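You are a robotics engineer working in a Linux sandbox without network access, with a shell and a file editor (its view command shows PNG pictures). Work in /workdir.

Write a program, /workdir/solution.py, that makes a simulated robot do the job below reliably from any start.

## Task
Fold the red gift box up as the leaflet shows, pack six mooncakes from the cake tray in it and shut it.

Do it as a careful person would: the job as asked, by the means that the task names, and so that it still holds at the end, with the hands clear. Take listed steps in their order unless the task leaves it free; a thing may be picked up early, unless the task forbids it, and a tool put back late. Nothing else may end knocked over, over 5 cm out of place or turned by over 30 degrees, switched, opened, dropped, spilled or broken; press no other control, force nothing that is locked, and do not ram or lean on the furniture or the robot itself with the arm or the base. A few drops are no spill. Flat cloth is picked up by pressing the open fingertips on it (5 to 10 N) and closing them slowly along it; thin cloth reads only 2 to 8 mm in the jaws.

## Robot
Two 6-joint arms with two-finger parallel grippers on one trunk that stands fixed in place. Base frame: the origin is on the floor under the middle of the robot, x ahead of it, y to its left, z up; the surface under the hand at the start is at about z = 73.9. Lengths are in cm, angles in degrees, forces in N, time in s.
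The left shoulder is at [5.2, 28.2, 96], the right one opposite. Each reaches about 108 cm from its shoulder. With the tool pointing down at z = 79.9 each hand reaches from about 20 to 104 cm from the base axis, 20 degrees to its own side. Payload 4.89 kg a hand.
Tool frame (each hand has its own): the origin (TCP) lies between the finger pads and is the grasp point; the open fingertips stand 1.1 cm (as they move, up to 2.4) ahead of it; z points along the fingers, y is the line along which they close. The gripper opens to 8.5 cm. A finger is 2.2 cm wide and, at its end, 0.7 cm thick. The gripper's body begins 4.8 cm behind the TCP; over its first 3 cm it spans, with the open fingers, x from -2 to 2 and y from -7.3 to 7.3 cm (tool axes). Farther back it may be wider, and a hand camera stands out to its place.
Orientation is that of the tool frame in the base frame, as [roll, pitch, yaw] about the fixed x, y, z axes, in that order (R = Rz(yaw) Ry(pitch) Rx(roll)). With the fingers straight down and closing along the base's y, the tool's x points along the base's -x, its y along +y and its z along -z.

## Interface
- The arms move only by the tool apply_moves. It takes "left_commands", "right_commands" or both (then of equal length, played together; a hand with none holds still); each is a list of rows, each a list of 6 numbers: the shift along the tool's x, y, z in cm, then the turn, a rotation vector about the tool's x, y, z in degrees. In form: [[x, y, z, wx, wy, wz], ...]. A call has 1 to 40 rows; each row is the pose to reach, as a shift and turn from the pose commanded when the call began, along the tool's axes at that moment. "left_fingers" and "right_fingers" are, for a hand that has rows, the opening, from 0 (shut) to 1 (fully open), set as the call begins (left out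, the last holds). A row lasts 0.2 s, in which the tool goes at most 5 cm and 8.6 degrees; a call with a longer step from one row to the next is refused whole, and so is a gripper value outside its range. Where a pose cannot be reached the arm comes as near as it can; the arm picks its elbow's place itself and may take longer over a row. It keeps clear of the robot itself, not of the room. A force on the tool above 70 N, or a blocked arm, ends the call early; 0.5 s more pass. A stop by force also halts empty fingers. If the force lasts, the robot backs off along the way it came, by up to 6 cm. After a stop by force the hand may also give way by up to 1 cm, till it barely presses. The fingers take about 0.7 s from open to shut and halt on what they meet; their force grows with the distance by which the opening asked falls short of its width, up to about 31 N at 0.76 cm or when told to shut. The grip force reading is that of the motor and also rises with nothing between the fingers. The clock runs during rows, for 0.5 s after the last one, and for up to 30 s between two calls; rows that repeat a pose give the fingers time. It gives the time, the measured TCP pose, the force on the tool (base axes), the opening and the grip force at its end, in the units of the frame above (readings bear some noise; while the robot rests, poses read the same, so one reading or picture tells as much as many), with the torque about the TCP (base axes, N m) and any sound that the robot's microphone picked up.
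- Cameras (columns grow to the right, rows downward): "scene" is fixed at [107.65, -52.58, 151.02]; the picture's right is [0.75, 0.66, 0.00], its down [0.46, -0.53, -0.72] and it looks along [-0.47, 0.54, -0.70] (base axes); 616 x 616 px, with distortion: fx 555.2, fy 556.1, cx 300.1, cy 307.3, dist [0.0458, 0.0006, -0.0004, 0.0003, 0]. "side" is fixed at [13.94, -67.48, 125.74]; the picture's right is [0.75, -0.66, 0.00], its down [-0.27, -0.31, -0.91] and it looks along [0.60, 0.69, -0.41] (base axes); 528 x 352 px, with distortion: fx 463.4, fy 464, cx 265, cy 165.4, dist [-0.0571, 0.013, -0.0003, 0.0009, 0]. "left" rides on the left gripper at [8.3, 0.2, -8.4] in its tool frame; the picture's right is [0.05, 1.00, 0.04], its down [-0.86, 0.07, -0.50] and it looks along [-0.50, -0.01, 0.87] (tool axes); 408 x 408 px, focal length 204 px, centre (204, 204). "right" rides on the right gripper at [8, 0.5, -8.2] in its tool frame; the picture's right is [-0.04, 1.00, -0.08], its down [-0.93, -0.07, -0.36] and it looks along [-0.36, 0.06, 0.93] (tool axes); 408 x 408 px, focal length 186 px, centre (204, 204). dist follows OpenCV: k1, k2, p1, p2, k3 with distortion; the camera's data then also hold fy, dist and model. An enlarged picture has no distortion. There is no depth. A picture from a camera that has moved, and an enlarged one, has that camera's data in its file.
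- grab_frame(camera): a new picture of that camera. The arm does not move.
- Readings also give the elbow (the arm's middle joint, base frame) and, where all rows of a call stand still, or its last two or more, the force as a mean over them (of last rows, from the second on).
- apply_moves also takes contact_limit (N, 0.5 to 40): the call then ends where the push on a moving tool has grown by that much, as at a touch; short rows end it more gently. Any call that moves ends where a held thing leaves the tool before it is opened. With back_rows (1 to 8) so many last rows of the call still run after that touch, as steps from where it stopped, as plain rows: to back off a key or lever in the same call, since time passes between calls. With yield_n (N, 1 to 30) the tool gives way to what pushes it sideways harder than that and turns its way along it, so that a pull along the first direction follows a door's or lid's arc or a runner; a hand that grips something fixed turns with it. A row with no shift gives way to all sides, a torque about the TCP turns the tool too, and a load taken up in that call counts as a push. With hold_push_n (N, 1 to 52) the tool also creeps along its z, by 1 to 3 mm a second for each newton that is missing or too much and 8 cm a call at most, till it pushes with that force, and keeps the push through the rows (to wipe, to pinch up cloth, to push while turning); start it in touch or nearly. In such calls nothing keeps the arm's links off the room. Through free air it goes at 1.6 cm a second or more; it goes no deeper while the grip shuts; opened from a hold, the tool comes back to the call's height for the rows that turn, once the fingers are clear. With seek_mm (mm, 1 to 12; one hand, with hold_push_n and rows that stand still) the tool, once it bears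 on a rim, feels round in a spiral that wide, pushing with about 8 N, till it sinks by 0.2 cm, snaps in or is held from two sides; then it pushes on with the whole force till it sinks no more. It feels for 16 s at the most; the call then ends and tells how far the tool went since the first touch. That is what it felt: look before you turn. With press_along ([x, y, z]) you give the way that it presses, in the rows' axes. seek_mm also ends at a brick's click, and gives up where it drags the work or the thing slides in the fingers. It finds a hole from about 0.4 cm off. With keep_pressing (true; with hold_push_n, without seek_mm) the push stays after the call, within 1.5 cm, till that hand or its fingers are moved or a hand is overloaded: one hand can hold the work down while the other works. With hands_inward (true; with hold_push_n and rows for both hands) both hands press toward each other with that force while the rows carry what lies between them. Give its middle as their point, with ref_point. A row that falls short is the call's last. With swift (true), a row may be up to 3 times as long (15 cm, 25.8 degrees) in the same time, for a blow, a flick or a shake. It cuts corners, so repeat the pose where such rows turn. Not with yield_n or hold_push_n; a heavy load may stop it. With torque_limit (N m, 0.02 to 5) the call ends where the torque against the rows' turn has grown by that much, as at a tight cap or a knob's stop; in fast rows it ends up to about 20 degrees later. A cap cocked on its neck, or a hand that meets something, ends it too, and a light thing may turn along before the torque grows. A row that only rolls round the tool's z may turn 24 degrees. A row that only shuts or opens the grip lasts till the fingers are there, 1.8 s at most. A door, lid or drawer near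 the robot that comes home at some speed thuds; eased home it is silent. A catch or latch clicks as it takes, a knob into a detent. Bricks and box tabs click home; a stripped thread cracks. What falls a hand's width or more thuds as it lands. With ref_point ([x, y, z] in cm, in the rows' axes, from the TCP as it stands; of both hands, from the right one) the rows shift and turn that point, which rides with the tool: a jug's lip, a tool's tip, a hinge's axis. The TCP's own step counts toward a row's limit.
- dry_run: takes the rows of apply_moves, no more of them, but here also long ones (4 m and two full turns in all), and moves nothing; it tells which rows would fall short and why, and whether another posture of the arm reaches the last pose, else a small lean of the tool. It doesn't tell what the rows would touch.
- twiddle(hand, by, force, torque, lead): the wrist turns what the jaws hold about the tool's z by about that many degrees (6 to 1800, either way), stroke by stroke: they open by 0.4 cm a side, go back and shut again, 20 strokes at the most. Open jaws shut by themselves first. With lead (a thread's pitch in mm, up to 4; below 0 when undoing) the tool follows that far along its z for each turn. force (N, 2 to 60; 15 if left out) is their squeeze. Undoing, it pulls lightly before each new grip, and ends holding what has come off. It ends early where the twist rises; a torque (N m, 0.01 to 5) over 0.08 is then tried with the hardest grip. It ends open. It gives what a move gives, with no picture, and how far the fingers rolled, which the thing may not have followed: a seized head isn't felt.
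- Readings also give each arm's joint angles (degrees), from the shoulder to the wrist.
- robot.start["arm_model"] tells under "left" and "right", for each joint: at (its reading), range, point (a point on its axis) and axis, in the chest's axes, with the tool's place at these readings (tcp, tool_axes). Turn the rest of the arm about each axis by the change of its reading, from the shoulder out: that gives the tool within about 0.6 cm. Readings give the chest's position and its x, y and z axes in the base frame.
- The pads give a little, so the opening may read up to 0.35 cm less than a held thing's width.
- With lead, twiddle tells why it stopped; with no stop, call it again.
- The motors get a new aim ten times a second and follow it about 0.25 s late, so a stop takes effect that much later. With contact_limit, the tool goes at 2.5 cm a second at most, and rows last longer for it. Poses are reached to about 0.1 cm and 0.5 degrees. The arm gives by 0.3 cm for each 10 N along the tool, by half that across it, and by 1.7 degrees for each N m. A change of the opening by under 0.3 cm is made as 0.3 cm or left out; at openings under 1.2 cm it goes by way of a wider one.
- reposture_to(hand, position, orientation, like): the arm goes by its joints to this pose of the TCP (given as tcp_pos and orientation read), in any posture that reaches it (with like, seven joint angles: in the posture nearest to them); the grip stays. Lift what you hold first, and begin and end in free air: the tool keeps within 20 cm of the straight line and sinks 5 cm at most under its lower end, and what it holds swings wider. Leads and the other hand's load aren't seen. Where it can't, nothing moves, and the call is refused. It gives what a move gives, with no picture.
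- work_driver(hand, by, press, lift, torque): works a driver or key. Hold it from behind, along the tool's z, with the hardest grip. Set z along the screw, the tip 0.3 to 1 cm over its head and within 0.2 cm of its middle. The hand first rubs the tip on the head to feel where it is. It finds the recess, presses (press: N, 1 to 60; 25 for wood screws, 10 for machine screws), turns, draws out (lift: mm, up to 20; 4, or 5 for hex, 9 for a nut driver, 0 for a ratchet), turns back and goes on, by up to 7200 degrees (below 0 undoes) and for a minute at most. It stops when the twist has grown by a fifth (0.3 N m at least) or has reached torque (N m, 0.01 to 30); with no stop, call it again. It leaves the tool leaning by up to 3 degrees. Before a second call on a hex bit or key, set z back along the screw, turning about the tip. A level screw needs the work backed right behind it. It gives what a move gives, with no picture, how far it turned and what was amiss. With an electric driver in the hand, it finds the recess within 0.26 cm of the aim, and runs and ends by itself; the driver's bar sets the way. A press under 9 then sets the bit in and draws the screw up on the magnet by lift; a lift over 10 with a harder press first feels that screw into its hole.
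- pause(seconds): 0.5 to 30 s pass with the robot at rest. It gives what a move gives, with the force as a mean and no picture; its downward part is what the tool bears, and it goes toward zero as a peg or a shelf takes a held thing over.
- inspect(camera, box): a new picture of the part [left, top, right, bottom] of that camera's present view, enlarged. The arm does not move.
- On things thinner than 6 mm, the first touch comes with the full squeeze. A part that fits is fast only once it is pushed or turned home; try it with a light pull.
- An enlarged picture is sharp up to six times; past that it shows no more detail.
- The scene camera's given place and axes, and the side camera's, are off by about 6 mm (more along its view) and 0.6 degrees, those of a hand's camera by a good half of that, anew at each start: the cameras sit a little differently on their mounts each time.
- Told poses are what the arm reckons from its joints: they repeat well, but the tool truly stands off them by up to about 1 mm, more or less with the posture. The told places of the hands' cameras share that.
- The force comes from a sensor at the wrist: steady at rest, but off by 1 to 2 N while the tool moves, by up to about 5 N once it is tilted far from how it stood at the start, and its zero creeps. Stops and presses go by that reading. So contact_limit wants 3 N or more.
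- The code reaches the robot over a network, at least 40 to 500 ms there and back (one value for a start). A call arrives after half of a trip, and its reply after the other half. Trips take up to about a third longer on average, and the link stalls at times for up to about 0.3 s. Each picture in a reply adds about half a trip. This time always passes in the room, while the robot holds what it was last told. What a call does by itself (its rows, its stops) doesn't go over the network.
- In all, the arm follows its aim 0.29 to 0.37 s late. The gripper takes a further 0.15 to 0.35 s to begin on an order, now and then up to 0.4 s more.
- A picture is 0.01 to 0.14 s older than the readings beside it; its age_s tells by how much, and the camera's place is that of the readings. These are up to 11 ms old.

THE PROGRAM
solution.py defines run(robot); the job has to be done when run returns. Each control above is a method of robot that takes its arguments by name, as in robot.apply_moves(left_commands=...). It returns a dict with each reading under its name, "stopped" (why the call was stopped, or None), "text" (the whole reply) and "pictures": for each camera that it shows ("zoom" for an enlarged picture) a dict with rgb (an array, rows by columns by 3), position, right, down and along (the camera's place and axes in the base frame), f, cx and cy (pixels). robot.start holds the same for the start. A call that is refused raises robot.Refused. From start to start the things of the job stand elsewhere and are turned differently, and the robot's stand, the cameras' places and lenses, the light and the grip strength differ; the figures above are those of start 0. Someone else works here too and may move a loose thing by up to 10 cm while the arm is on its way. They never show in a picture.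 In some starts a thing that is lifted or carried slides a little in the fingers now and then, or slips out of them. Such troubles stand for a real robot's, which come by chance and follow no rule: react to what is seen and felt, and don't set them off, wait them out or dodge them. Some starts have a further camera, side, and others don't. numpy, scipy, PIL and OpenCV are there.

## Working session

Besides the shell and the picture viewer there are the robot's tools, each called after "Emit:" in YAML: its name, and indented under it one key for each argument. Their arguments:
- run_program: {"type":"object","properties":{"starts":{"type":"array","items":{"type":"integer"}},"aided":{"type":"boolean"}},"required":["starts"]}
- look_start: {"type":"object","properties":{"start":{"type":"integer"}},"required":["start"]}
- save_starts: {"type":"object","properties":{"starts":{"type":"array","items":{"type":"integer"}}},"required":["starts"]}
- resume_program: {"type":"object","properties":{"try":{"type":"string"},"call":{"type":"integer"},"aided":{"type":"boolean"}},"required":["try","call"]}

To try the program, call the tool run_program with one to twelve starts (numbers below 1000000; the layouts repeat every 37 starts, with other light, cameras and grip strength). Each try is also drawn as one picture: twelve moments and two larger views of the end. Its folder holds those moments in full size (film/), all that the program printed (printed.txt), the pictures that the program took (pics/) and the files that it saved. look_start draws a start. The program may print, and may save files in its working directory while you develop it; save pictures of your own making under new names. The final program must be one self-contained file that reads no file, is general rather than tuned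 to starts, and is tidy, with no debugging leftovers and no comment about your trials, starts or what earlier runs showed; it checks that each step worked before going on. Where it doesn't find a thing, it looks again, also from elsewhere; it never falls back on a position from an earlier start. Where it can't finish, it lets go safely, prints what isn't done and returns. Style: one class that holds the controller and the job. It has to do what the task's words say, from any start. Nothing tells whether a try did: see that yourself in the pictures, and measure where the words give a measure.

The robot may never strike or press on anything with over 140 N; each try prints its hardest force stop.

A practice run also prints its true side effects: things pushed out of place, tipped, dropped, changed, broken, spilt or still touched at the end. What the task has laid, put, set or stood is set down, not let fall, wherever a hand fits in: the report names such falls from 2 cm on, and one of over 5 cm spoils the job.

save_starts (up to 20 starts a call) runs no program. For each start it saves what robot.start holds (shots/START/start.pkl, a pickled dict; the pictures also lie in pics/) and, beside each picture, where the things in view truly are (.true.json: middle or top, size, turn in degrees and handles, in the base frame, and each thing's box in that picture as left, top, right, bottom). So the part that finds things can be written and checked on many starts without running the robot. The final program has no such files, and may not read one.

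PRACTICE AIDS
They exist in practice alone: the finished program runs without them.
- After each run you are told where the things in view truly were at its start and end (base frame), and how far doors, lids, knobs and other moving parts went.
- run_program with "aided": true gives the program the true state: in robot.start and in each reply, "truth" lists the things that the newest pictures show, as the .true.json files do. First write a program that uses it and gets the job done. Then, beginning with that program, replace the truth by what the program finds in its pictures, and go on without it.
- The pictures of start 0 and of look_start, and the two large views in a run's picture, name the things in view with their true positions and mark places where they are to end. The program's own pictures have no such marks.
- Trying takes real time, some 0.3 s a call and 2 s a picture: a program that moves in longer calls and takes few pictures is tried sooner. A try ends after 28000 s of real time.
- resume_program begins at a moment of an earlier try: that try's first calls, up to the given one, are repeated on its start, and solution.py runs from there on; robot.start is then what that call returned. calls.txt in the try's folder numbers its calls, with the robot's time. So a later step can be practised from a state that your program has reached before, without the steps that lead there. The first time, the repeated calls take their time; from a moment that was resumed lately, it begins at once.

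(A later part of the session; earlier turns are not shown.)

```bash
cd /workdir && md5sum solution.py final_v4.py && wc -l src/*.py && cat src/g_pack.py
```

```text
e575a6c19f32ae41ae566dd73259bf03  solution.py
e575a6c19f32ae41ae566dd73259bf03  final_v4.py
  275 src/a_head.py
  201 src/b_arms.py
  231 src/c_eyes.py
  103 src/d_room.py
  198 src/e_plan.py
  191 src/f_fold.py
  180 src/g_pack.py
    4 src/z_run.py
 1383 total

    # ---------------------------------------------------------------- packing

    def in_box(self, point):
        return np.all(np.abs(carry(np.linalg.inv(self.box_frame()), point)[:2]) < (9.6, 7.2))

    def view_cakes(self, middle):
        """Views of a spot on the table from two sides and from afar."""
        hand, views = self.packer, []
        for yaw in (-60, 20):
            self.travel({hand: self.lookout(hand, middle, OUTWARD[hand] * yaw, 20)}, {hand: 8.5})
            views.append(self.snap(hand))
        return [*views, self.snap("scene", np.append(middle[:2], self.table))]

    def find_cakes(self):
        """Looks for the cakes that are not yet in the box, from above their last place and on the way to the box."""
        for middle in (self.tray, (self.tray + self.place[:2]) / 2):
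            views = self.view_cakes(middle)
            found = [cake for cake in self.spot_cakes(views, middle, 26) if not self.in_box(cake) and self.inland(cake) > 0]
            if found:
                self.cakes = self.measure_cakes(views[:2], found[:len(self.slots)], resize=len(self.slots) == CAKES)
                self.tray = np.mean(self.cakes, 0)[:2]
                return
        raise RuntimeError("no further cake is to be found")

    def count_cakes(self):
        """Looks which places in the box are still empty, and notes the cakes that lie between places."""
        views = self.view_cakes(self.place)[:2]
        self.look()
        found = [cake for cake in self.spot_cakes(views, self.place, 12, CARD) if self.in_box(cake)][:CAKES]
        slack = 1.3 if len(found) == CAKES else 0.8
        apart = cdist(np.reshape(found, (-1, 3))[:, :2], carry(self.box_frame(), SLOTS)[:, :2]) > slack
        self.slots = [slot for slot, empty in zip(SLOTS, apart.all(0)) if empty]
        self.cakes = [cake for cake, astray in zip(found, apart.all(1)) if astray]

    def grasp_for(self, cake, slot):
        """The yaw and lean that reach a cake and its slot and leave the fingers most room, and that room."""
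        options = list(itertools.product(np.arange(-90, 91, 15) - 30 * OUTWARD[self.packer], CAKE_LEANS))
        picks = np.array([on_cake(cake + self.table * Z, *option) for option in options])
        drops = [self.box_frame() @ on_cake(slot, slot_yaw(slot), lean) for _, lean in options]
        opening = self.cake_size[0] + 1.1
        room = self.clearance([Part(self.packer, opening, [*(pose(4 * Z) @ picks), *drops])]).reshape(2, -1).min(0)
        others = [other + self.table * Z for other in self.cakes if other is not cake]
        others += list(carry(self.box_frame(), SLOTS)[cdist(SLOTS, self.slots).all(1)])
        things = np.vstack([carry(self.box_frame(), self.box_points(self.angles)),
                            *(other + COMPASS * self.cake_size[0] / 2 + 2 * Z for other in others)])
        spheres = self.hand_spheres(self.packer, opening)
        free = [np.min(cdist(carry(pick, spheres[:, :3]), things).min(1) - spheres[:, 3]) for pick in picks]
        effort = [abs(yaw - self.place[2] - slot_yaw(slot)) / 600 + lean / 50 for yaw, lean in options]
        best = np.argmax(3 * np.minimum(room, 0) + np.minimum(free, 0.5) - effort)
        return *options[best], min(room[best], free[best])

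    def pick_cake(self, slot):
        """Takes the next cake in a grip too light to dent it; gives the hand's lean, or None if the cake has gone."""
        def urgency(cake):
            beyond_reach = max(0, -self.posture(self.packer, on_cake(cake + self.table * Z, 0, 0), 0)[2][0])
            return max(0, -self.grasp_for(cake, slot)[2]), -beyond_reach, np.linalg.norm(cake[:2] - self.place[:2])

        self.cakes = sorted(self.cakes, key=urgency)
        yaw, lean, _ = self.grasp_for(self.cakes[0], slot)
        cake = self.cakes.pop(0)
        above = self.lifted(on_cake(cake + self.table * Z, yaw, lean), 12)
        self.travel({self.packer: above}, {self.packer: self.cake_size[0] + 1.1})
        for height in (3, 0):
            views = [self.snap(self.packer)]
            seen = [spot for spot in self.spot_cakes(views, cake, 4, cake[2]) if np.linalg.norm(spot - cake) < 1]
            if not seen:
                self.cakes = []
                return None
            cake = self.measure_cakes(views, seen[:1])[0]
            if not self.move({self.packer: [on_cake(cake + (self.table + up) * Z, yaw, lean) for up in (3, height)]}, touch=4):
                raise RuntimeError("the fingers met something beside a cake")
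        self.grip_cake()
        return lean

    def grip_cake(self):
        """Narrows the grip till it just holds; jaws asked a millimetre under a cake's width would dent it."""
        for opening in self.cake_size[0] + np.arange(0.27, -0.9, -0.03):
            self.move(jaws={self.packer: opening}, dwell=2)
            if self.squeeze(self.packer) > 1.45:
                return
            self.move(jaws={self.packer: opening + 0.4}, dwell=1)  # the jaws make no small step but by way of a larger one
        raise RuntimeError("the jaws found no cake")

    def lay_cake(self, slot, lean):
        """Carries the held cake low to the front wall, over it and down to its slot; tells whether it was felt all the way."""
        start, yaw = np.linalg.inv(self.box_frame()) @ self.aim[self.packer], slot_yaw(slot)
        low, high, gate = TRAY + self.cake_size[1] + 1, WALL + 1.3, np.array([slot[0], -12, 0])
        stops = [] if self.in_box(self.aim[self.packer][:3, 3]) else [gate + low * Z, gate + high * Z]
        path = [on_cake(stop, yaw, lean) for stop in (*stops, slot + high * Z)]
        start[2, 3] = path[0][2, 3]
        self.work({self.packer: [start, start, *path]}, step=2.5)
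        if self.grips(self.packer):
            self.work({self.packer: [on_cake(slot + 1.5 * Z, yaw, lean)]}, step=1.5)
        self.work({self.packer: [on_cake(slot, yaw, lean)]}, step=0.15, touch=3)
        felt = self.grips(self.packer)
        self.move(jaws={self.packer: self.jaws[self.packer] + 0.9}, dwell=2)
        return felt

    def pack_cake(self):
        """Takes one cake to the next empty place, and looks into the box after a slip and after the last one."""
        ways = self.packing_ways()
        (index,), _ = self.rate(ways, [self.place])
        self.packer = ways[index][0].hand
        if not self.cakes:
            self.find_cakes()
        lean = self.pick_cake(self.slots[0])
        if lean is not None:
            laid = self.lay_cake(self.slots[0], lean)
            self.withdraw()
            if laid and len(self.slots) > 1:
                self.slots = self.slots[1:]
                self.look()
            else:
                self.count_cakes()

    # ---------------------------------------------------------------- the job

    def do_step(self, name, parts, expected):
        """Works one crease and sees that its panel stays where it should."""
        action, slack = {"side": (self.fold_up, 12), "wing": (self.fold_up, 7), "flap": (self.fold_up, 16),
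                         "ear": (self.fold_ear, 20), "front": (self.raise_front, 15), "inner": (self.roll_front, 20),
                         "back": (self.crease_back, 12), "lid": (self.shut_lid, 5)}[name.removesuffix(" wall").split()[-1]]
        self.take_up(parts)
        self.bent.add(name)
        action(name, *parts)
        self.angles[name] = expected
        self.withdraw()
        outermost = "front wall" if name == "inner wall" else name
        self.look([outermost])
        if self.angles[outermost] < expected - slack:
            raise RuntimeError(f"the {name} did not stay folded")
        if name == "inner wall":
            self.angles |= dict.fromkeys(LOCKED, 90)
            self.bent -= LOCKED
        elif name == "back wall":
            self.bent.discard("flap")
        elif name.endswith(("ear", "wing")):
            self.angles[name] = expected
            self.bent.remove(name)

    def let_go(self):
        """Opens the jaws a little and lifts the hands off the work."""
        self.move(jaws={hand: min(8.5, self.width(hand) + 1.3) for hand in HANDS}, dwell=2)
        self.withdraw()

    def do_job(self):
        """Goes through the leaflet's steps, packing the cakes before the last; after a setback it looks and tries again."""
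        self.survey()
        for _ in range(60):
            try:
                name, parts = self.choose(self.stages)
                if name == "lid" and self.slots:
                    self.pack_cake()
                    continue
                self.do_step(name, parts, self.stages[0][name])
                del self.stages[0][name]
                self.stages, self.setbacks = [stage for stage in self.stages if stage], 0
                if not self.stages:
                    return self.travel({})
            except RuntimeError:
                self.setbacks += 1
                if self.setbacks > 5:
                    raise
                self.let_go()
                self.cakes = []
                self.look([name for name in PANELS if name in self.bent])
                if self.setbacks % 2 == 0:
                    self.chart_table(self.look_round(26))
        raise RuntimeError("the work makes no headway")

    def run(self):
        try:
            self.do_job()
            print("The box is folded, packed with six mooncakes and shut.")
        except (RuntimeError, ValueError, self.robot.Refused) as trouble:
            left = ", ".join(name for stage in self.stages for name in stage)
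            print(f"Not done, as {trouble}. Still to fold: {left}. Cakes still to pack: {len(self.slots)}.")
            with contextlib.suppress(RuntimeError, self.robot.Refused):
                self.let_go()
```

```bash
cd /workdir && cat src/a_head.py src/b_arms.py src/z_run.py
```

```text
"""Folds the red gift box as its leaflet shows, packs six mooncakes in it and shuts it.

Lengths are in cm, angles in degrees and forces in N. The box frame has its origin on the table
under the middle of the box's floor, with y toward the lid and z up.
"""
import contextlib
import itertools
import re
from collections import namedtuple

import cv2
import numpy as np
from scipy import ndimage, optimize
from scipy.spatial.distance import cdist
from scipy.spatial.transform import Rotation

X, Y, Z = np.eye(3)
HANDS = ("left", "right")
OTHER = {"left": "right", "right": "left"}
OUTWARD = {"left": 1, "right": -1}
SHOULDERS = {hand: np.array([6, 42 * OUTWARD[hand], 96.0]) for hand in HANDS}  # where the arms swing about
CARD = 0.15  # thickness of the card
WALL = 5.2  # height of the box's walls
FRONT = 10.67  # from the front wall's crease to the inner wall's cut edge
LID = 13.77  # from the lid's hinge to the flap's
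BRIM = 4.47  # depth of the wings and of the flap
TRAY = 0.4  # height of the tray's bottom over the table
HOVER = 11  # height of a TCP that is clear of the box's walls
SLOTS = [np.array([x, y, CARD]) for x in (5.4, 0, -5.4) for y in (2.8, -2.6)]
CAKES = len(SLOTS)
CAKE_LEANS = (0, 12, 20)  # of a hand that holds a cake; it reaches farther as it leans
COMPASS = np.array([[np.cos(angle), np.sin(angle), 0] for angle in np.arange(48) * np.pi / 24])

# The leaflet's pictures in turn: the creases of each, with the angles that they spring back to.
STAGES = [{"near side": 82, "far side": 82},
          {"near front ear": 92, "far front ear": 92, "near back ear": 92, "far back ear": 92},
          {"front wall": 42}, {"inner wall": 90}, {"near wing": 91, "far wing": 91, "flap": 86},
          {"back wall": 30}, {"lid": 90}]

# The creases that stay square once the inner wall's tabs have locked.
LOCKED = {"front wall", "wall top", "inner wall", "near front ear", "far front ear", "near side", "far side"}

# Orders in which the left and the right hand pass their start (0), their rest (1) and their goal (2).
ROUTES = ["02 02", "022 002", "002 022", "0112 0022", "0022 0112", "012 012", "0122 0112", "0112 0122"]

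# A hand's share in a step: its opening, and poses in the box frame that it takes, from the first on.
Part = namedtuple("Part", "hand opening poses")


def mirrored(half):
    return half + [(-x, y) for x, y in reversed(half)]


def cut_blank():
    """Panel name -> (parent, a point of its crease, its way out from the crease, flat outline)."""
    panels = {
        "floor": (None, (0, 0), (0, 1), mirrored([(9.6, -7.2), (9.6, 7.2)])),
        "front wall": ("floor", (0, -7.2), (0, -1), mirrored([(9.73, -7.2), (9.73, -12.4)])),
        "wall top": ("front wall", (0, -12.4), (0, -1), mirrored([(9.4, -12.4), (9.4, -12.9)])),
        "inner wall": ("wall top", (0, -12.9), (0, -1), mirrored(
            [(9.4, -12.9), (9.1, -17.87), (7, -17.87), (7, -18.08), (3.7, -18.08), (3.7, -17.87)])),
        "back wall": ("floor", (0, 7.2), (0, 1), mirrored([(9.73, 7.2), (9.73, 12.4)])),
        "lid": ("back wall", (0, 12.4), (0, 1), mirrored([(9.3, 12.4), (9.3, 26.17)])),
        "flap": ("lid", (0, 26.17), (0, 1), mirrored([(8.8, 26.17), (7.65, 30.64)])),
    }
    wing = [(9.3, 12.85), (10, 13), (10.8, 13.5), (11.4, 14.1), (13.77, 17.87), (13.77, 23.95), (9.3, 25.7)]
    for end, sx in (("near", -1), ("far", 1)):
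        side = [(9.6, -6.95), (14.8, -6.95), (14.8, 6.95), (9.6, 6.95)]
        panels[f"{end} side"] = ("floor", (sx * 9.6, 0), (sx, 0), np.multiply(side, (sx, 1)))
        panels[f"{end} wing"] = ("lid", (sx * 9.3, 20.5), (sx, 0), np.multiply(wing, (sx, 1)))
        for corner, sy, far in (("front", -1, 12.9), ("back", 1, 12.57)):
            ear = [(9.8, 6.95), (14.66, 6.95), (14.66, far - 2), (13.67, far), (9.8, far)]
            panels[f"{end} {corner} ear"] = (f"{end} side", (sx * 9.6, sy * 6.95), (0, sy), np.multiply(ear, (sx, sy)))
    return {name: (parent, np.append(hinge, CARD / 2), np.append(out, 0.0), np.insert(np.array(outline, float), 2, CARD / 2, 1))
            for name, (parent, hinge, out, outline) in panels.items()}


PANELS = cut_blank()


def cos(angle):
    return np.cos(np.radians(angle))


def sin(angle):
    return np.sin(np.radians(angle))


def unit(vectors):
    return vectors / (np.linalg.norm(vectors, axis=-1, keepdims=True) + 1e-9)


def turn(vector):
    """The matrix of a rotation vector."""
    return cv2.Rodrigues(np.radians(np.asarray(vector, float)))[0]


def pose(position, rotation=np.eye(3)):
    matrix = np.eye(4)
    matrix[:3, :3], matrix[:3, 3] = rotation, position
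    return matrix


def carry(matrix, points):
    return np.asarray(points) @ matrix[:3, :3].T + matrix[:3, 3]


def attitude(yaw=0, lean=(0, 0)):
    """Fingers down, the camera toward -x at yaw 0, and the wrist leaning toward (x, y) by that much."""
    return turn([-lean[1], lean[0], 0]) @ turn(yaw * Z) @ np.diag([-1.0, 1, -1])


def attitude_of(tcp):
    """(yaw, lean x, lean y) of a hand's pose."""
    back = -tcp[:3, 2]
    lean = unit(back[:2]) * np.degrees(np.arctan2(np.hypot(*back[:2]), back[2]))
    ahead = -turn([lean[1], -lean[0], 0]) @ tcp[:3, 0]
    return np.array([np.degrees(np.arctan2(ahead[1], ahead[0])), *lean])


def finger_length(opening):
    """How far the fingertips stand ahead of the TCP."""
    return np.interp(opening, [0, 2, 4, 6, 7.5, 8.5], [2.4, 2.38, 2.22, 1.9, 1.5, 1.1])


def fingertip(point, rotation, opening=0):
    """The TCP pose that puts the middle of the fingertips at a point."""
    return pose(point, rotation) @ pose(-finger_length(opening) * Z)


def gap(a, b):
    """Distance and angle between two poses."""
    trace = np.sum(a[:3, :3] * b[:3, :3])
    return np.linalg.norm(a[:3, 3] - b[:3, 3]), np.degrees(np.arccos(np.clip((trace - 1) / 2, -1, 1)))


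def blend(a, b, share):
    """A pose between two others; the yaw never passes through 180 degrees, where the wrist ends."""
    yaw, *lean = attitude_of(a) * (1 - share) + attitude_of(b) * share
    return pose(a[:3, 3] * (1 - share) + b[:3, 3] * share, attitude(yaw, lean))


def subdivide(paths, step, swing=7.5):
    """Cuts the hands' equally long paths into common rows, without their first poses."""
    rows = {hand: [] for hand in paths}
    for legs in zip(*(zip(path, path[1:]) for path in paths.values())):
        size = max(max(gap(a, b)[0] / step, np.linalg.norm(attitude_of(a) - attitude_of(b)) / swing) for a, b in legs)
        count = max(1, int(np.ceil(size - 1e-6)))
        for hand, (a, b) in zip(paths, legs):
            rows[hand] += [blend(a, b, (k + 1) / count) for k in range(count)]
    return rows


def fold(angles):
    """Panel name -> the motion that takes it from the flat blank to its place in the box frame."""
    frames = {None: np.eye(4)}
    for name, (parent, hinge, out, _) in PANELS.items():
        rotation = turn(angles[name] * np.array([out[1], -out[0], 0]))
        frames[name] = frames[parent] @ pose(hinge - rotation @ hinge, rotation)
    return frames


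def rim_points(outline, spacing):
    """Points along a polygon's sides, and the sides' directions there."""
    points, ways = [], []
    for a, b in zip(outline, np.roll(outline, -1, 0)):
        count = int(np.linalg.norm(b - a) / spacing + 0.3)
        points += [a + (b - a) * (k + 0.5) / count for k in range(count)]
        ways += [unit(b - a)] * count
    return np.array(points), np.array(ways)


RIMS = {name: rim_points(panel[3], 0.7) for name, panel in PANELS.items()}


def sample(image, pixels, outside=np.nan):
    """An image's values at (column, row) places."""
    return ndimage.map_coordinates(image, [pixels[..., 1], pixels[..., 0]], output=float, order=1, cval=outside)


def shade(image, hull, value=1):
    """Fills a polygon that is given in fractions of pixels."""
    cv2.fillPoly(image, [np.round(np.clip(hull, -4000, 4000) * 16).astype(np.int32)], value, shift=4)


def pressing(spot, yaw, lean):
    """The shut hand just touching the card at a spot."""
    rotation = attitude(yaw, lean)
    return fingertip([*spot, CARD + np.abs(rotation[2, :2]) @ [0.85, 0.3]], rotation)


def on_side(sx, y, lean, height=2.6):
    """The hand astride a side wall that sags outward, and then holding it upright; it leans along the wall."""
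    return [fingertip([sx * x, y, height], attitude(-90 * np.sign(y), (0, lean))) for x in (10.1, 9.6)]


def on_front(lean, height=2.4):
    """The hand astride the front wall, leaning along it."""
    return fingertip([0, -6.95, height], attitude(0, (lean, 0)))


def hooking(name, out, up):
    """The upright hand with its narrow face so far out from a crease that lies on the table."""
    _, hinge, way, _ = PANELS[name]
    return fingertip(hinge * [1, 1, 0] + way * (out + 1.1) + Z * up, attitude(-90 * way[1]))


def overbending(name, depth, angle):
    """The hand on the back of a panel, pressing it over to an angle."""
    radius = depth - np.interp(angle, [90, 130], [1.4, 0.7])
    return hooking(name, radius * cos(angle) + 0.08 * sin(angle), radius * sin(angle) + 0.08 * (1 - cos(angle)))


def at_ear(name, inward, outward, lean):
    """The hand near an ear's crease, so far in from the side wall and out along it."""
    _, hinge, way, _ = PANELS[name]
    point = [hinge[0] - np.sign(hinge[0]) * inward, hinge[1] + way[1] * outward, 1.6]
    return fingertip(point, attitude(-90 * way[1], (0, lean)))


def rolling(y, z, lean, tilt, aside):
    """The hand with its jaws across the front wall and tilted out from it, with their middle so far aside of a point."""
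    return fingertip([0, y, z + abs(sin(lean))], attitude(0, (lean, -tilt))) @ pose(aside * Y)


def clamping():
    """The hand astride the near half of the double front wall, leaning away from its far half."""
    return pose(-4 * X) @ rolling(-7.3, 0.8, -24, 0, 0.4)


def on_ridge(height):
    """The shut hand over the far end of the double front wall."""
    return fingertip([8, -6.85, height], attitude(-90, (0, 15)))


def on_flap(angle):
    """The hand that pinches the flap while the back wall and the lid stand at an angle."""
    tilt = min(0.9 * angle - 25, 8)
    point = [0, 7.2 + (WALL + LID) * cos(angle) - 2 * sin(tilt), (WALL + LID) * sin(angle) + 2 * cos(tilt)]
    return fingertip(point, attitude(0, (0, -tilt)))


def poking(hand, y, z, beyond=0):
    """The shut hand leaning to its own side, with the leading edge of its tips at a point or beyond it."""
    side = OUTWARD[hand]
    return fingertip([0, y, z], attitude(-90 * side, (0, 35 * side))) @ pose([1.1, 0, beyond])


def under_lid(angle, radius=WALL + LID + 0.08):
    """The left hand under the lid's end while the back wall and the lid stand at an angle."""
    return poking("left", 7.2 + radius * cos(angle), radius * sin(angle), np.interp(angle, [0, 30, 60], [0, 0.2, 1.5]))


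def on_lid(angle, radius=None):
    """The left hand on the lid while that leans by an angle from the upright back wall."""
    radius = radius or np.interp(angle, [0, 45, 70, 90], [4.5, 6.5, 9, 10])
    short = 2.2 * np.tan(np.radians(max(0, angle - 55)))
    return poking("left", 7.2 - radius * sin(angle), WALL + CARD + radius * cos(angle), -short)


def tucking(lid, flap, radius=3):
    """The right hand on the flap while the lid leans by an angle and the flap stands out from plumb by another."""
    return poking("right", 7.12 - LID * sin(lid) - radius * sin(flap), WALL + LID * cos(lid) - radius * cos(flap))


def on_cake(foot, yaw, lean):
    """The hand round the cake that stands on a point, with level jaws and leaning toward its camera."""
    return fingertip(foot + 0.95 * Z, attitude(yaw, (-lean * cos(yaw), -lean * sin(yaw))), 4.4)


def slot_yaw(slot):
    """The yaw that puts the fingers between a slot's neighbours and lets the hand lean away from its wall."""
    return 45 * np.sign(slot[1])


class BoxPacker:
    """The controller of both arms, their eyes and the job."""

    def __init__(self, robot):
        self.robot = robot
        self.reading = robot.start
        self.aim = {hand: self.measured(hand) for hand in HANDS}
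        self.jaws = {hand: min(self.width(hand), 8.5) for hand in HANDS}
        self.lens = {hand: np.linalg.inv(self.aim[hand]) @ self.camera_pose(robot.start["pictures"][hand]) for hand in HANDS}
        self.mount_error = {camera: np.zeros(6) for camera in robot.start["pictures"]}
        self.overviews = {camera: self.view(camera, picture) for camera, picture in robot.start["pictures"].items()}
        self.warm_level = {}  # camera -> warmth that parts wood, card and cakes from floor, tray and leaflet
        self.card_red = {}  # camera -> redness of the table and of the card
        self.table = 74.0
        self.place = None  # x, y and yaw of the box
        self.angles = dict.fromkeys(PANELS, 0.0)
        self.bent = set()  # panels whose creases have been worked on
        self.table_edge = None  # inward normal and offset of the edge next to the robot
        self.room = np.zeros(3), np.full((1, 1, 1), 99.0)  # a grid's corner and its distances from things
        self.stages = [dict(stage) for stage in STAGES]  # what is still to be folded
        self.ways = {}  # step -> the ways to do it
        self.cakes = []  # x, y and height of the foot of those that are still to be packed
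        self.slots = list(SLOTS)  # places in the box that are still empty
        self.tray = None  # x and y where the cakes were last seen
        self.packer = "right"  # the hand that fetches the cakes
        self.setbacks = 0  # since the last step that worked; each makes the hands give things a wider berth
        self.clicks = 0  # how many the microphone has picked up
        self.cake_size = np.array([4.6, 2.6])  # diameter and height, until they are measured

    # ---------------------------------------------------------------- readings and motion

    def measured(self, hand):
        rotation = Rotation.from_euler("xyz", self.reading[hand + "_orientation"], degrees=True)
        return pose(self.reading[hand + "_tcp_pos"], rotation.as_matrix())

    def force(self, hand):
        return np.array(self.reading.get(hand + "_mean force", self.reading[hand + "_wrist_force"]))

    def width(self, hand):
        return self.reading[hand + "_gripper_width"]

    def squeeze(self, hand):
        return self.reading[hand + "_finger_force"]

    def grips(self, hand):
        return self.squeeze(hand) > 0.25

    def move(self, paths=None, jaws=None, step=4.5, dwell=0, touch=None):
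        """Takes hands through lists of poses, together, and tells whether they got to the end.

        A push that grows by `touch` ends the move; a grip that slackens only interrupts it.
        """
        jaws = dict(jaws or {})
        paths = {hand: [self.aim[hand]] for hand in jaws} | (paths or {})
        count = max(map(len, paths.values())) + dwell
        rows = subdivide({hand: [self.aim[hand], *path] + [path[-1]] * (count - len(path))
                          for hand, path in paths.items()}, step)
        self.jaws.update(jaws)
        done, total = 0, len(next(iter(rows.values())))
        while done < total:
            order = {"contact_limit": touch} if touch else {}
            order |= {hand + "_fingers": float(np.clip(jaws.pop(hand) / 8.5, 0, 1)) for hand in list(jaws)}
            for hand in rows:
                steps = np.linalg.inv(self.aim[hand]) @ np.array(rows[hand][done:done + 40])
                turns = Rotation.from_matrix(steps[:, :3, :3]).as_rotvec(degrees=True)
                order[hand + "_commands"] = np.hstack([steps[:, :3, 3], turns]).tolist()
            self.reading = self.robot.apply_moves(**order)
            self.clicks += self.reading["text"].count("click")
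            why = self.reading["stopped"]
            for hand in rows:
                self.aim[hand] = self.measured(hand) if why else rows[hand][done:done + 40][-1]
            if not why:
                done += 40
            elif "left the tool" in why:
                row = re.search(r"row (\d+)", why)
                done += max(1, int(row[1]) - 2) if row else 1
                rows_left = subdivide({hand: [self.aim[hand], *rows[hand][min(done, total - 1):]] for hand in rows}, step)
                rows, done, total = rows_left, 0, len(next(iter(rows_left.values())))
            elif touch:
                return False
            else:
                raise RuntimeError(why)
        return True

    # ---------------------------------------------------------------- reach and clearance

    def hand_spheres(self, hand, opening):
        """Spheres (x, y, z, radius) in the tool frame that cover a hand and its camera, fingers first."""
        pad, tip = opening / 2, finger_length(opening)
        finger = [(x, pad + y, tip - z, r) for y, z, r in ((0.4, 0.5, 0.55), (0.55, 1.7, 0.65), (0.7, 3.1, 0.8))
                  for x in (-0.55, 0.55)]
        finger += [(x, pad + 0.75, tip - 4.6, 0.95) for x in (-1.1, 1.1)]
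        finger += [(0, pad + 2.4, tip - 5.3, 0.9), (0, 4.1 + 0.58 * pad, -4.6 - 0.42 * pad, 1.1),
                   (0, 5.5 + 0.15 * pad, -6.3 - 0.56 * pad, 1.2), (0, 1 + pad / 2, -5.2, 2.1), (0, 1.6, -8.4, 3.1)]
        spheres = [(x, side * y, z, r) for x, y, z, r in finger for side in (-1, 1)]
        spheres += [(0, 0, -11.7, 4.2), (0, 0, -15.7, 4.4), (0, 0, -20, 4.6), (0, 0, -24.2, 5), (0, 0, -27.5, 4.5)]
        spheres += [(-4.5, 0, -12, 2.7), (5.5, 0, -10.5, 1.5), (*carry(self.lens[hand], -1.6 * Z), 2.7)]
        return np.array(spheres)

    def posture(self, hand, tcps, opening):
        """For each TCP pose, the centres of the spheres that cover arm and hand; their radii; the reach to spare."""
        tcps = np.reshape(tcps, (-1, 4, 4))
        side, shoulder = OUTWARD[hand], SHOULDERS[hand]
        wrist = tcps[:, :3, 3] - 24.2 * tcps[:, :3, 2]
        dx, dy = (wrist - shoulder)[:, :2].T
        heading = np.arctan2(dy, dx) + side * np.arcsin(np.minimum(1, 13.4 / np.hypot(dx, dy)))
        across = np.stack([-np.sin(heading), np.cos(heading), 0 * heading], 1)
        link = unit(np.cross(tcps[:, :3, 2], across))
        knee = wrist - 10 * link
        forearm_end = knee + side * 13.4 * across
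        span = np.linalg.norm(forearm_end - shoulder, axis=1)
        way = unit(forearm_end - shoulder)
        along = np.minimum(42.5, (span ** 2 + 42.5 ** 2 - 39.2 ** 2) / (2 * span))[:, None]
        elbow = shoulder + along * way + np.sqrt(42.5 ** 2 - along ** 2) * np.cross(way, across)
        roll = np.degrees(np.arccos(np.clip(-np.sum(tcps[:, :3, 0] * link, 1), -1, 1)))
        arm = [wrist - 5 * link, knee, knee - 3 * link] + [knee + side * d * across for d in (6, 11, 15)]
        arm += [*np.linspace(forearm_end, elbow, 7)[1:], *np.linspace(elbow, shoulder, 7)[:5] - side * 12 * across]
        own = self.hand_spheres(hand, opening)
        centres = np.einsum("nij,kj->nki", tcps[:, :3, :3], own[:, :3]) + tcps[:, None, :3, 3]
        return (np.concatenate([centres, np.stack(arm, 1)], 1), np.append(own[:, 3], np.repeat([4.8, 6, 4.8, 7], [4, 2, 5, 6])),
                np.minimum(80.7 - span, (168 - roll) / 4))

    def box_points(self, angles):
        """Points in the box frame on the rims of the panels."""
        frames = fold(angles)
        return np.vstack([carry(frames[name], rim) for name, (rim, _) in RIMS.items()])

    def clearance(self, parts, frames=np.eye(4), obstacles=None, charted=True):
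        """For each frame and pose, the least room to the arms' reach, to things about and to each other.

        Where several frames are given they are the box's, and the arms are kept off its walls too.
        """
        shape = *np.shape(frames)[:-2], max(len(part.poses) for part in parts)
        bodies, room = [], np.inf
        for hand, opening, poses in parts:
            centres, radii, spare = self.posture(hand, frames[..., None, :, :] @ np.array(poses), opening)
            if charted:
                spare = np.minimum(spare, np.min(self.elbow_room(centres) - radii, 1) - 0.5 - 0.4 * self.setbacks)
            if obstacles is not None:
                spare = np.minimum(spare, [np.min(cdist(body, obstacles).min(1) - radii) for body in centres])
            if frames.ndim == 3:
                boxes = np.repeat(frames, len(poses), 0)
                arm = (centres[:, radii > 4] - boxes[:, None, :3, 3]) @ boxes[:, :3, :3]
                apart = np.linalg.norm(arm - np.clip(arm, [-10, -7.2, 0], [10, 26.2, WALL]), axis=-1)
                spare = np.minimum(spare, np.min(apart - radii[radii > 4], 1))
            staying = np.minimum(np.arange(shape[-1]), len(poses) - 1)
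            room = np.minimum(room, spare.reshape(*shape[:-1], len(poses))[..., staying])
            bodies.append((centres.reshape(*shape[:-1], len(poses), len(radii), 3)[..., staying, :, :], radii))
        for (one, one_radii), (other, other_radii) in itertools.combinations(bodies, 2):
            for index in zip(*np.nonzero(np.broadcast_to(room.min(-1, keepdims=True) > -3, shape))):
                room[index] = min(room[index], np.min(cdist(one[index], other[index]) - one_radii[:, None] - other_radii))
        return room

    def lifted(self, tcp, height=HOVER):
        return pose(Z * max(0, self.table + height - tcp[2, 3])) @ tcp

    def beside_box(self, hand, back=9, aside=16):
        """A point so far from the box toward the robot and toward the hand's own side."""
        return self.place[:2] + [-back, OUTWARD[hand] * aside]

    def lookout(self, hand, point, yaw=0, height=26):
        """An upright pose over a point, or as near to that as the hand reaches."""
        shoulder = SHOULDERS[hand][:2]
        way = point[:2] - shoulder
        return pose([*(shoulder + way * min(1, 85 / np.linalg.norm(way))), self.table + height], attitude(yaw))

    def rest(self, hand):
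        """A pose on the hand's own side of the box and of the robot, out of the other hand's way."""
        x, y = self.beside_box(hand, 20, 30)
        return self.lookout(hand, np.array([x, OUTWARD[hand] * max(OUTWARD[hand] * y, 25)]), height=18)

    def travel(self, goals, jaws=None):
        """Takes the hands to their goals through free air; a hand without a goal goes to its rest."""
        rests = {hand: self.rest(hand) for hand in HANDS}
        goals, jaws = rests | goals, jaws or {}
        box = carry(self.box_frame(), self.box_points(self.angles))
        best, least = None, -0.6
        for height, route in itertools.product((HOVER, 19, 27), ROUTES):
            paths = {}
            for hand, order in zip(HANDS, route.split()):
                stops = self.aim[hand], rests[hand], goals[hand]
                paths[hand] = [stops[0], *(self.lifted(stops[int(k)], height) for k in order), stops[2]]
            rows = subdivide(paths, 2)
            room = self.clearance([Part(hand, jaws.get(hand, self.jaws[hand]), rows[hand]) for hand in HANDS], obstacles=box)
            spare = room.min() - min(1, room[0], room[-1])
            if spare > least:
                best, least = paths, spare
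            if spare > -0.2:
                break
        if best is None:
            raise RuntimeError("the hands have no free way")
        self.move({hand: path[1:] for hand, path in best.items()}, jaws, dwell=1)
        self.aim = {hand: self.measured(hand) for hand in HANDS}  # a stop under load leaves the aim uncertain

    def withdraw(self):
        """Lifts both hands straight up, clear of the walls."""
        self.move({hand: [self.lifted(self.aim[hand])] for hand in HANDS})

    def work(self, paths=None, jaws=None, **options):
        """A move with poses in the box frame."""
        return self.move({hand: list(self.box_frame() @ np.array(path)) for hand, path in (paths or {}).items()}, jaws, **options)


def run(robot):
    BoxPacker(robot).run()
```

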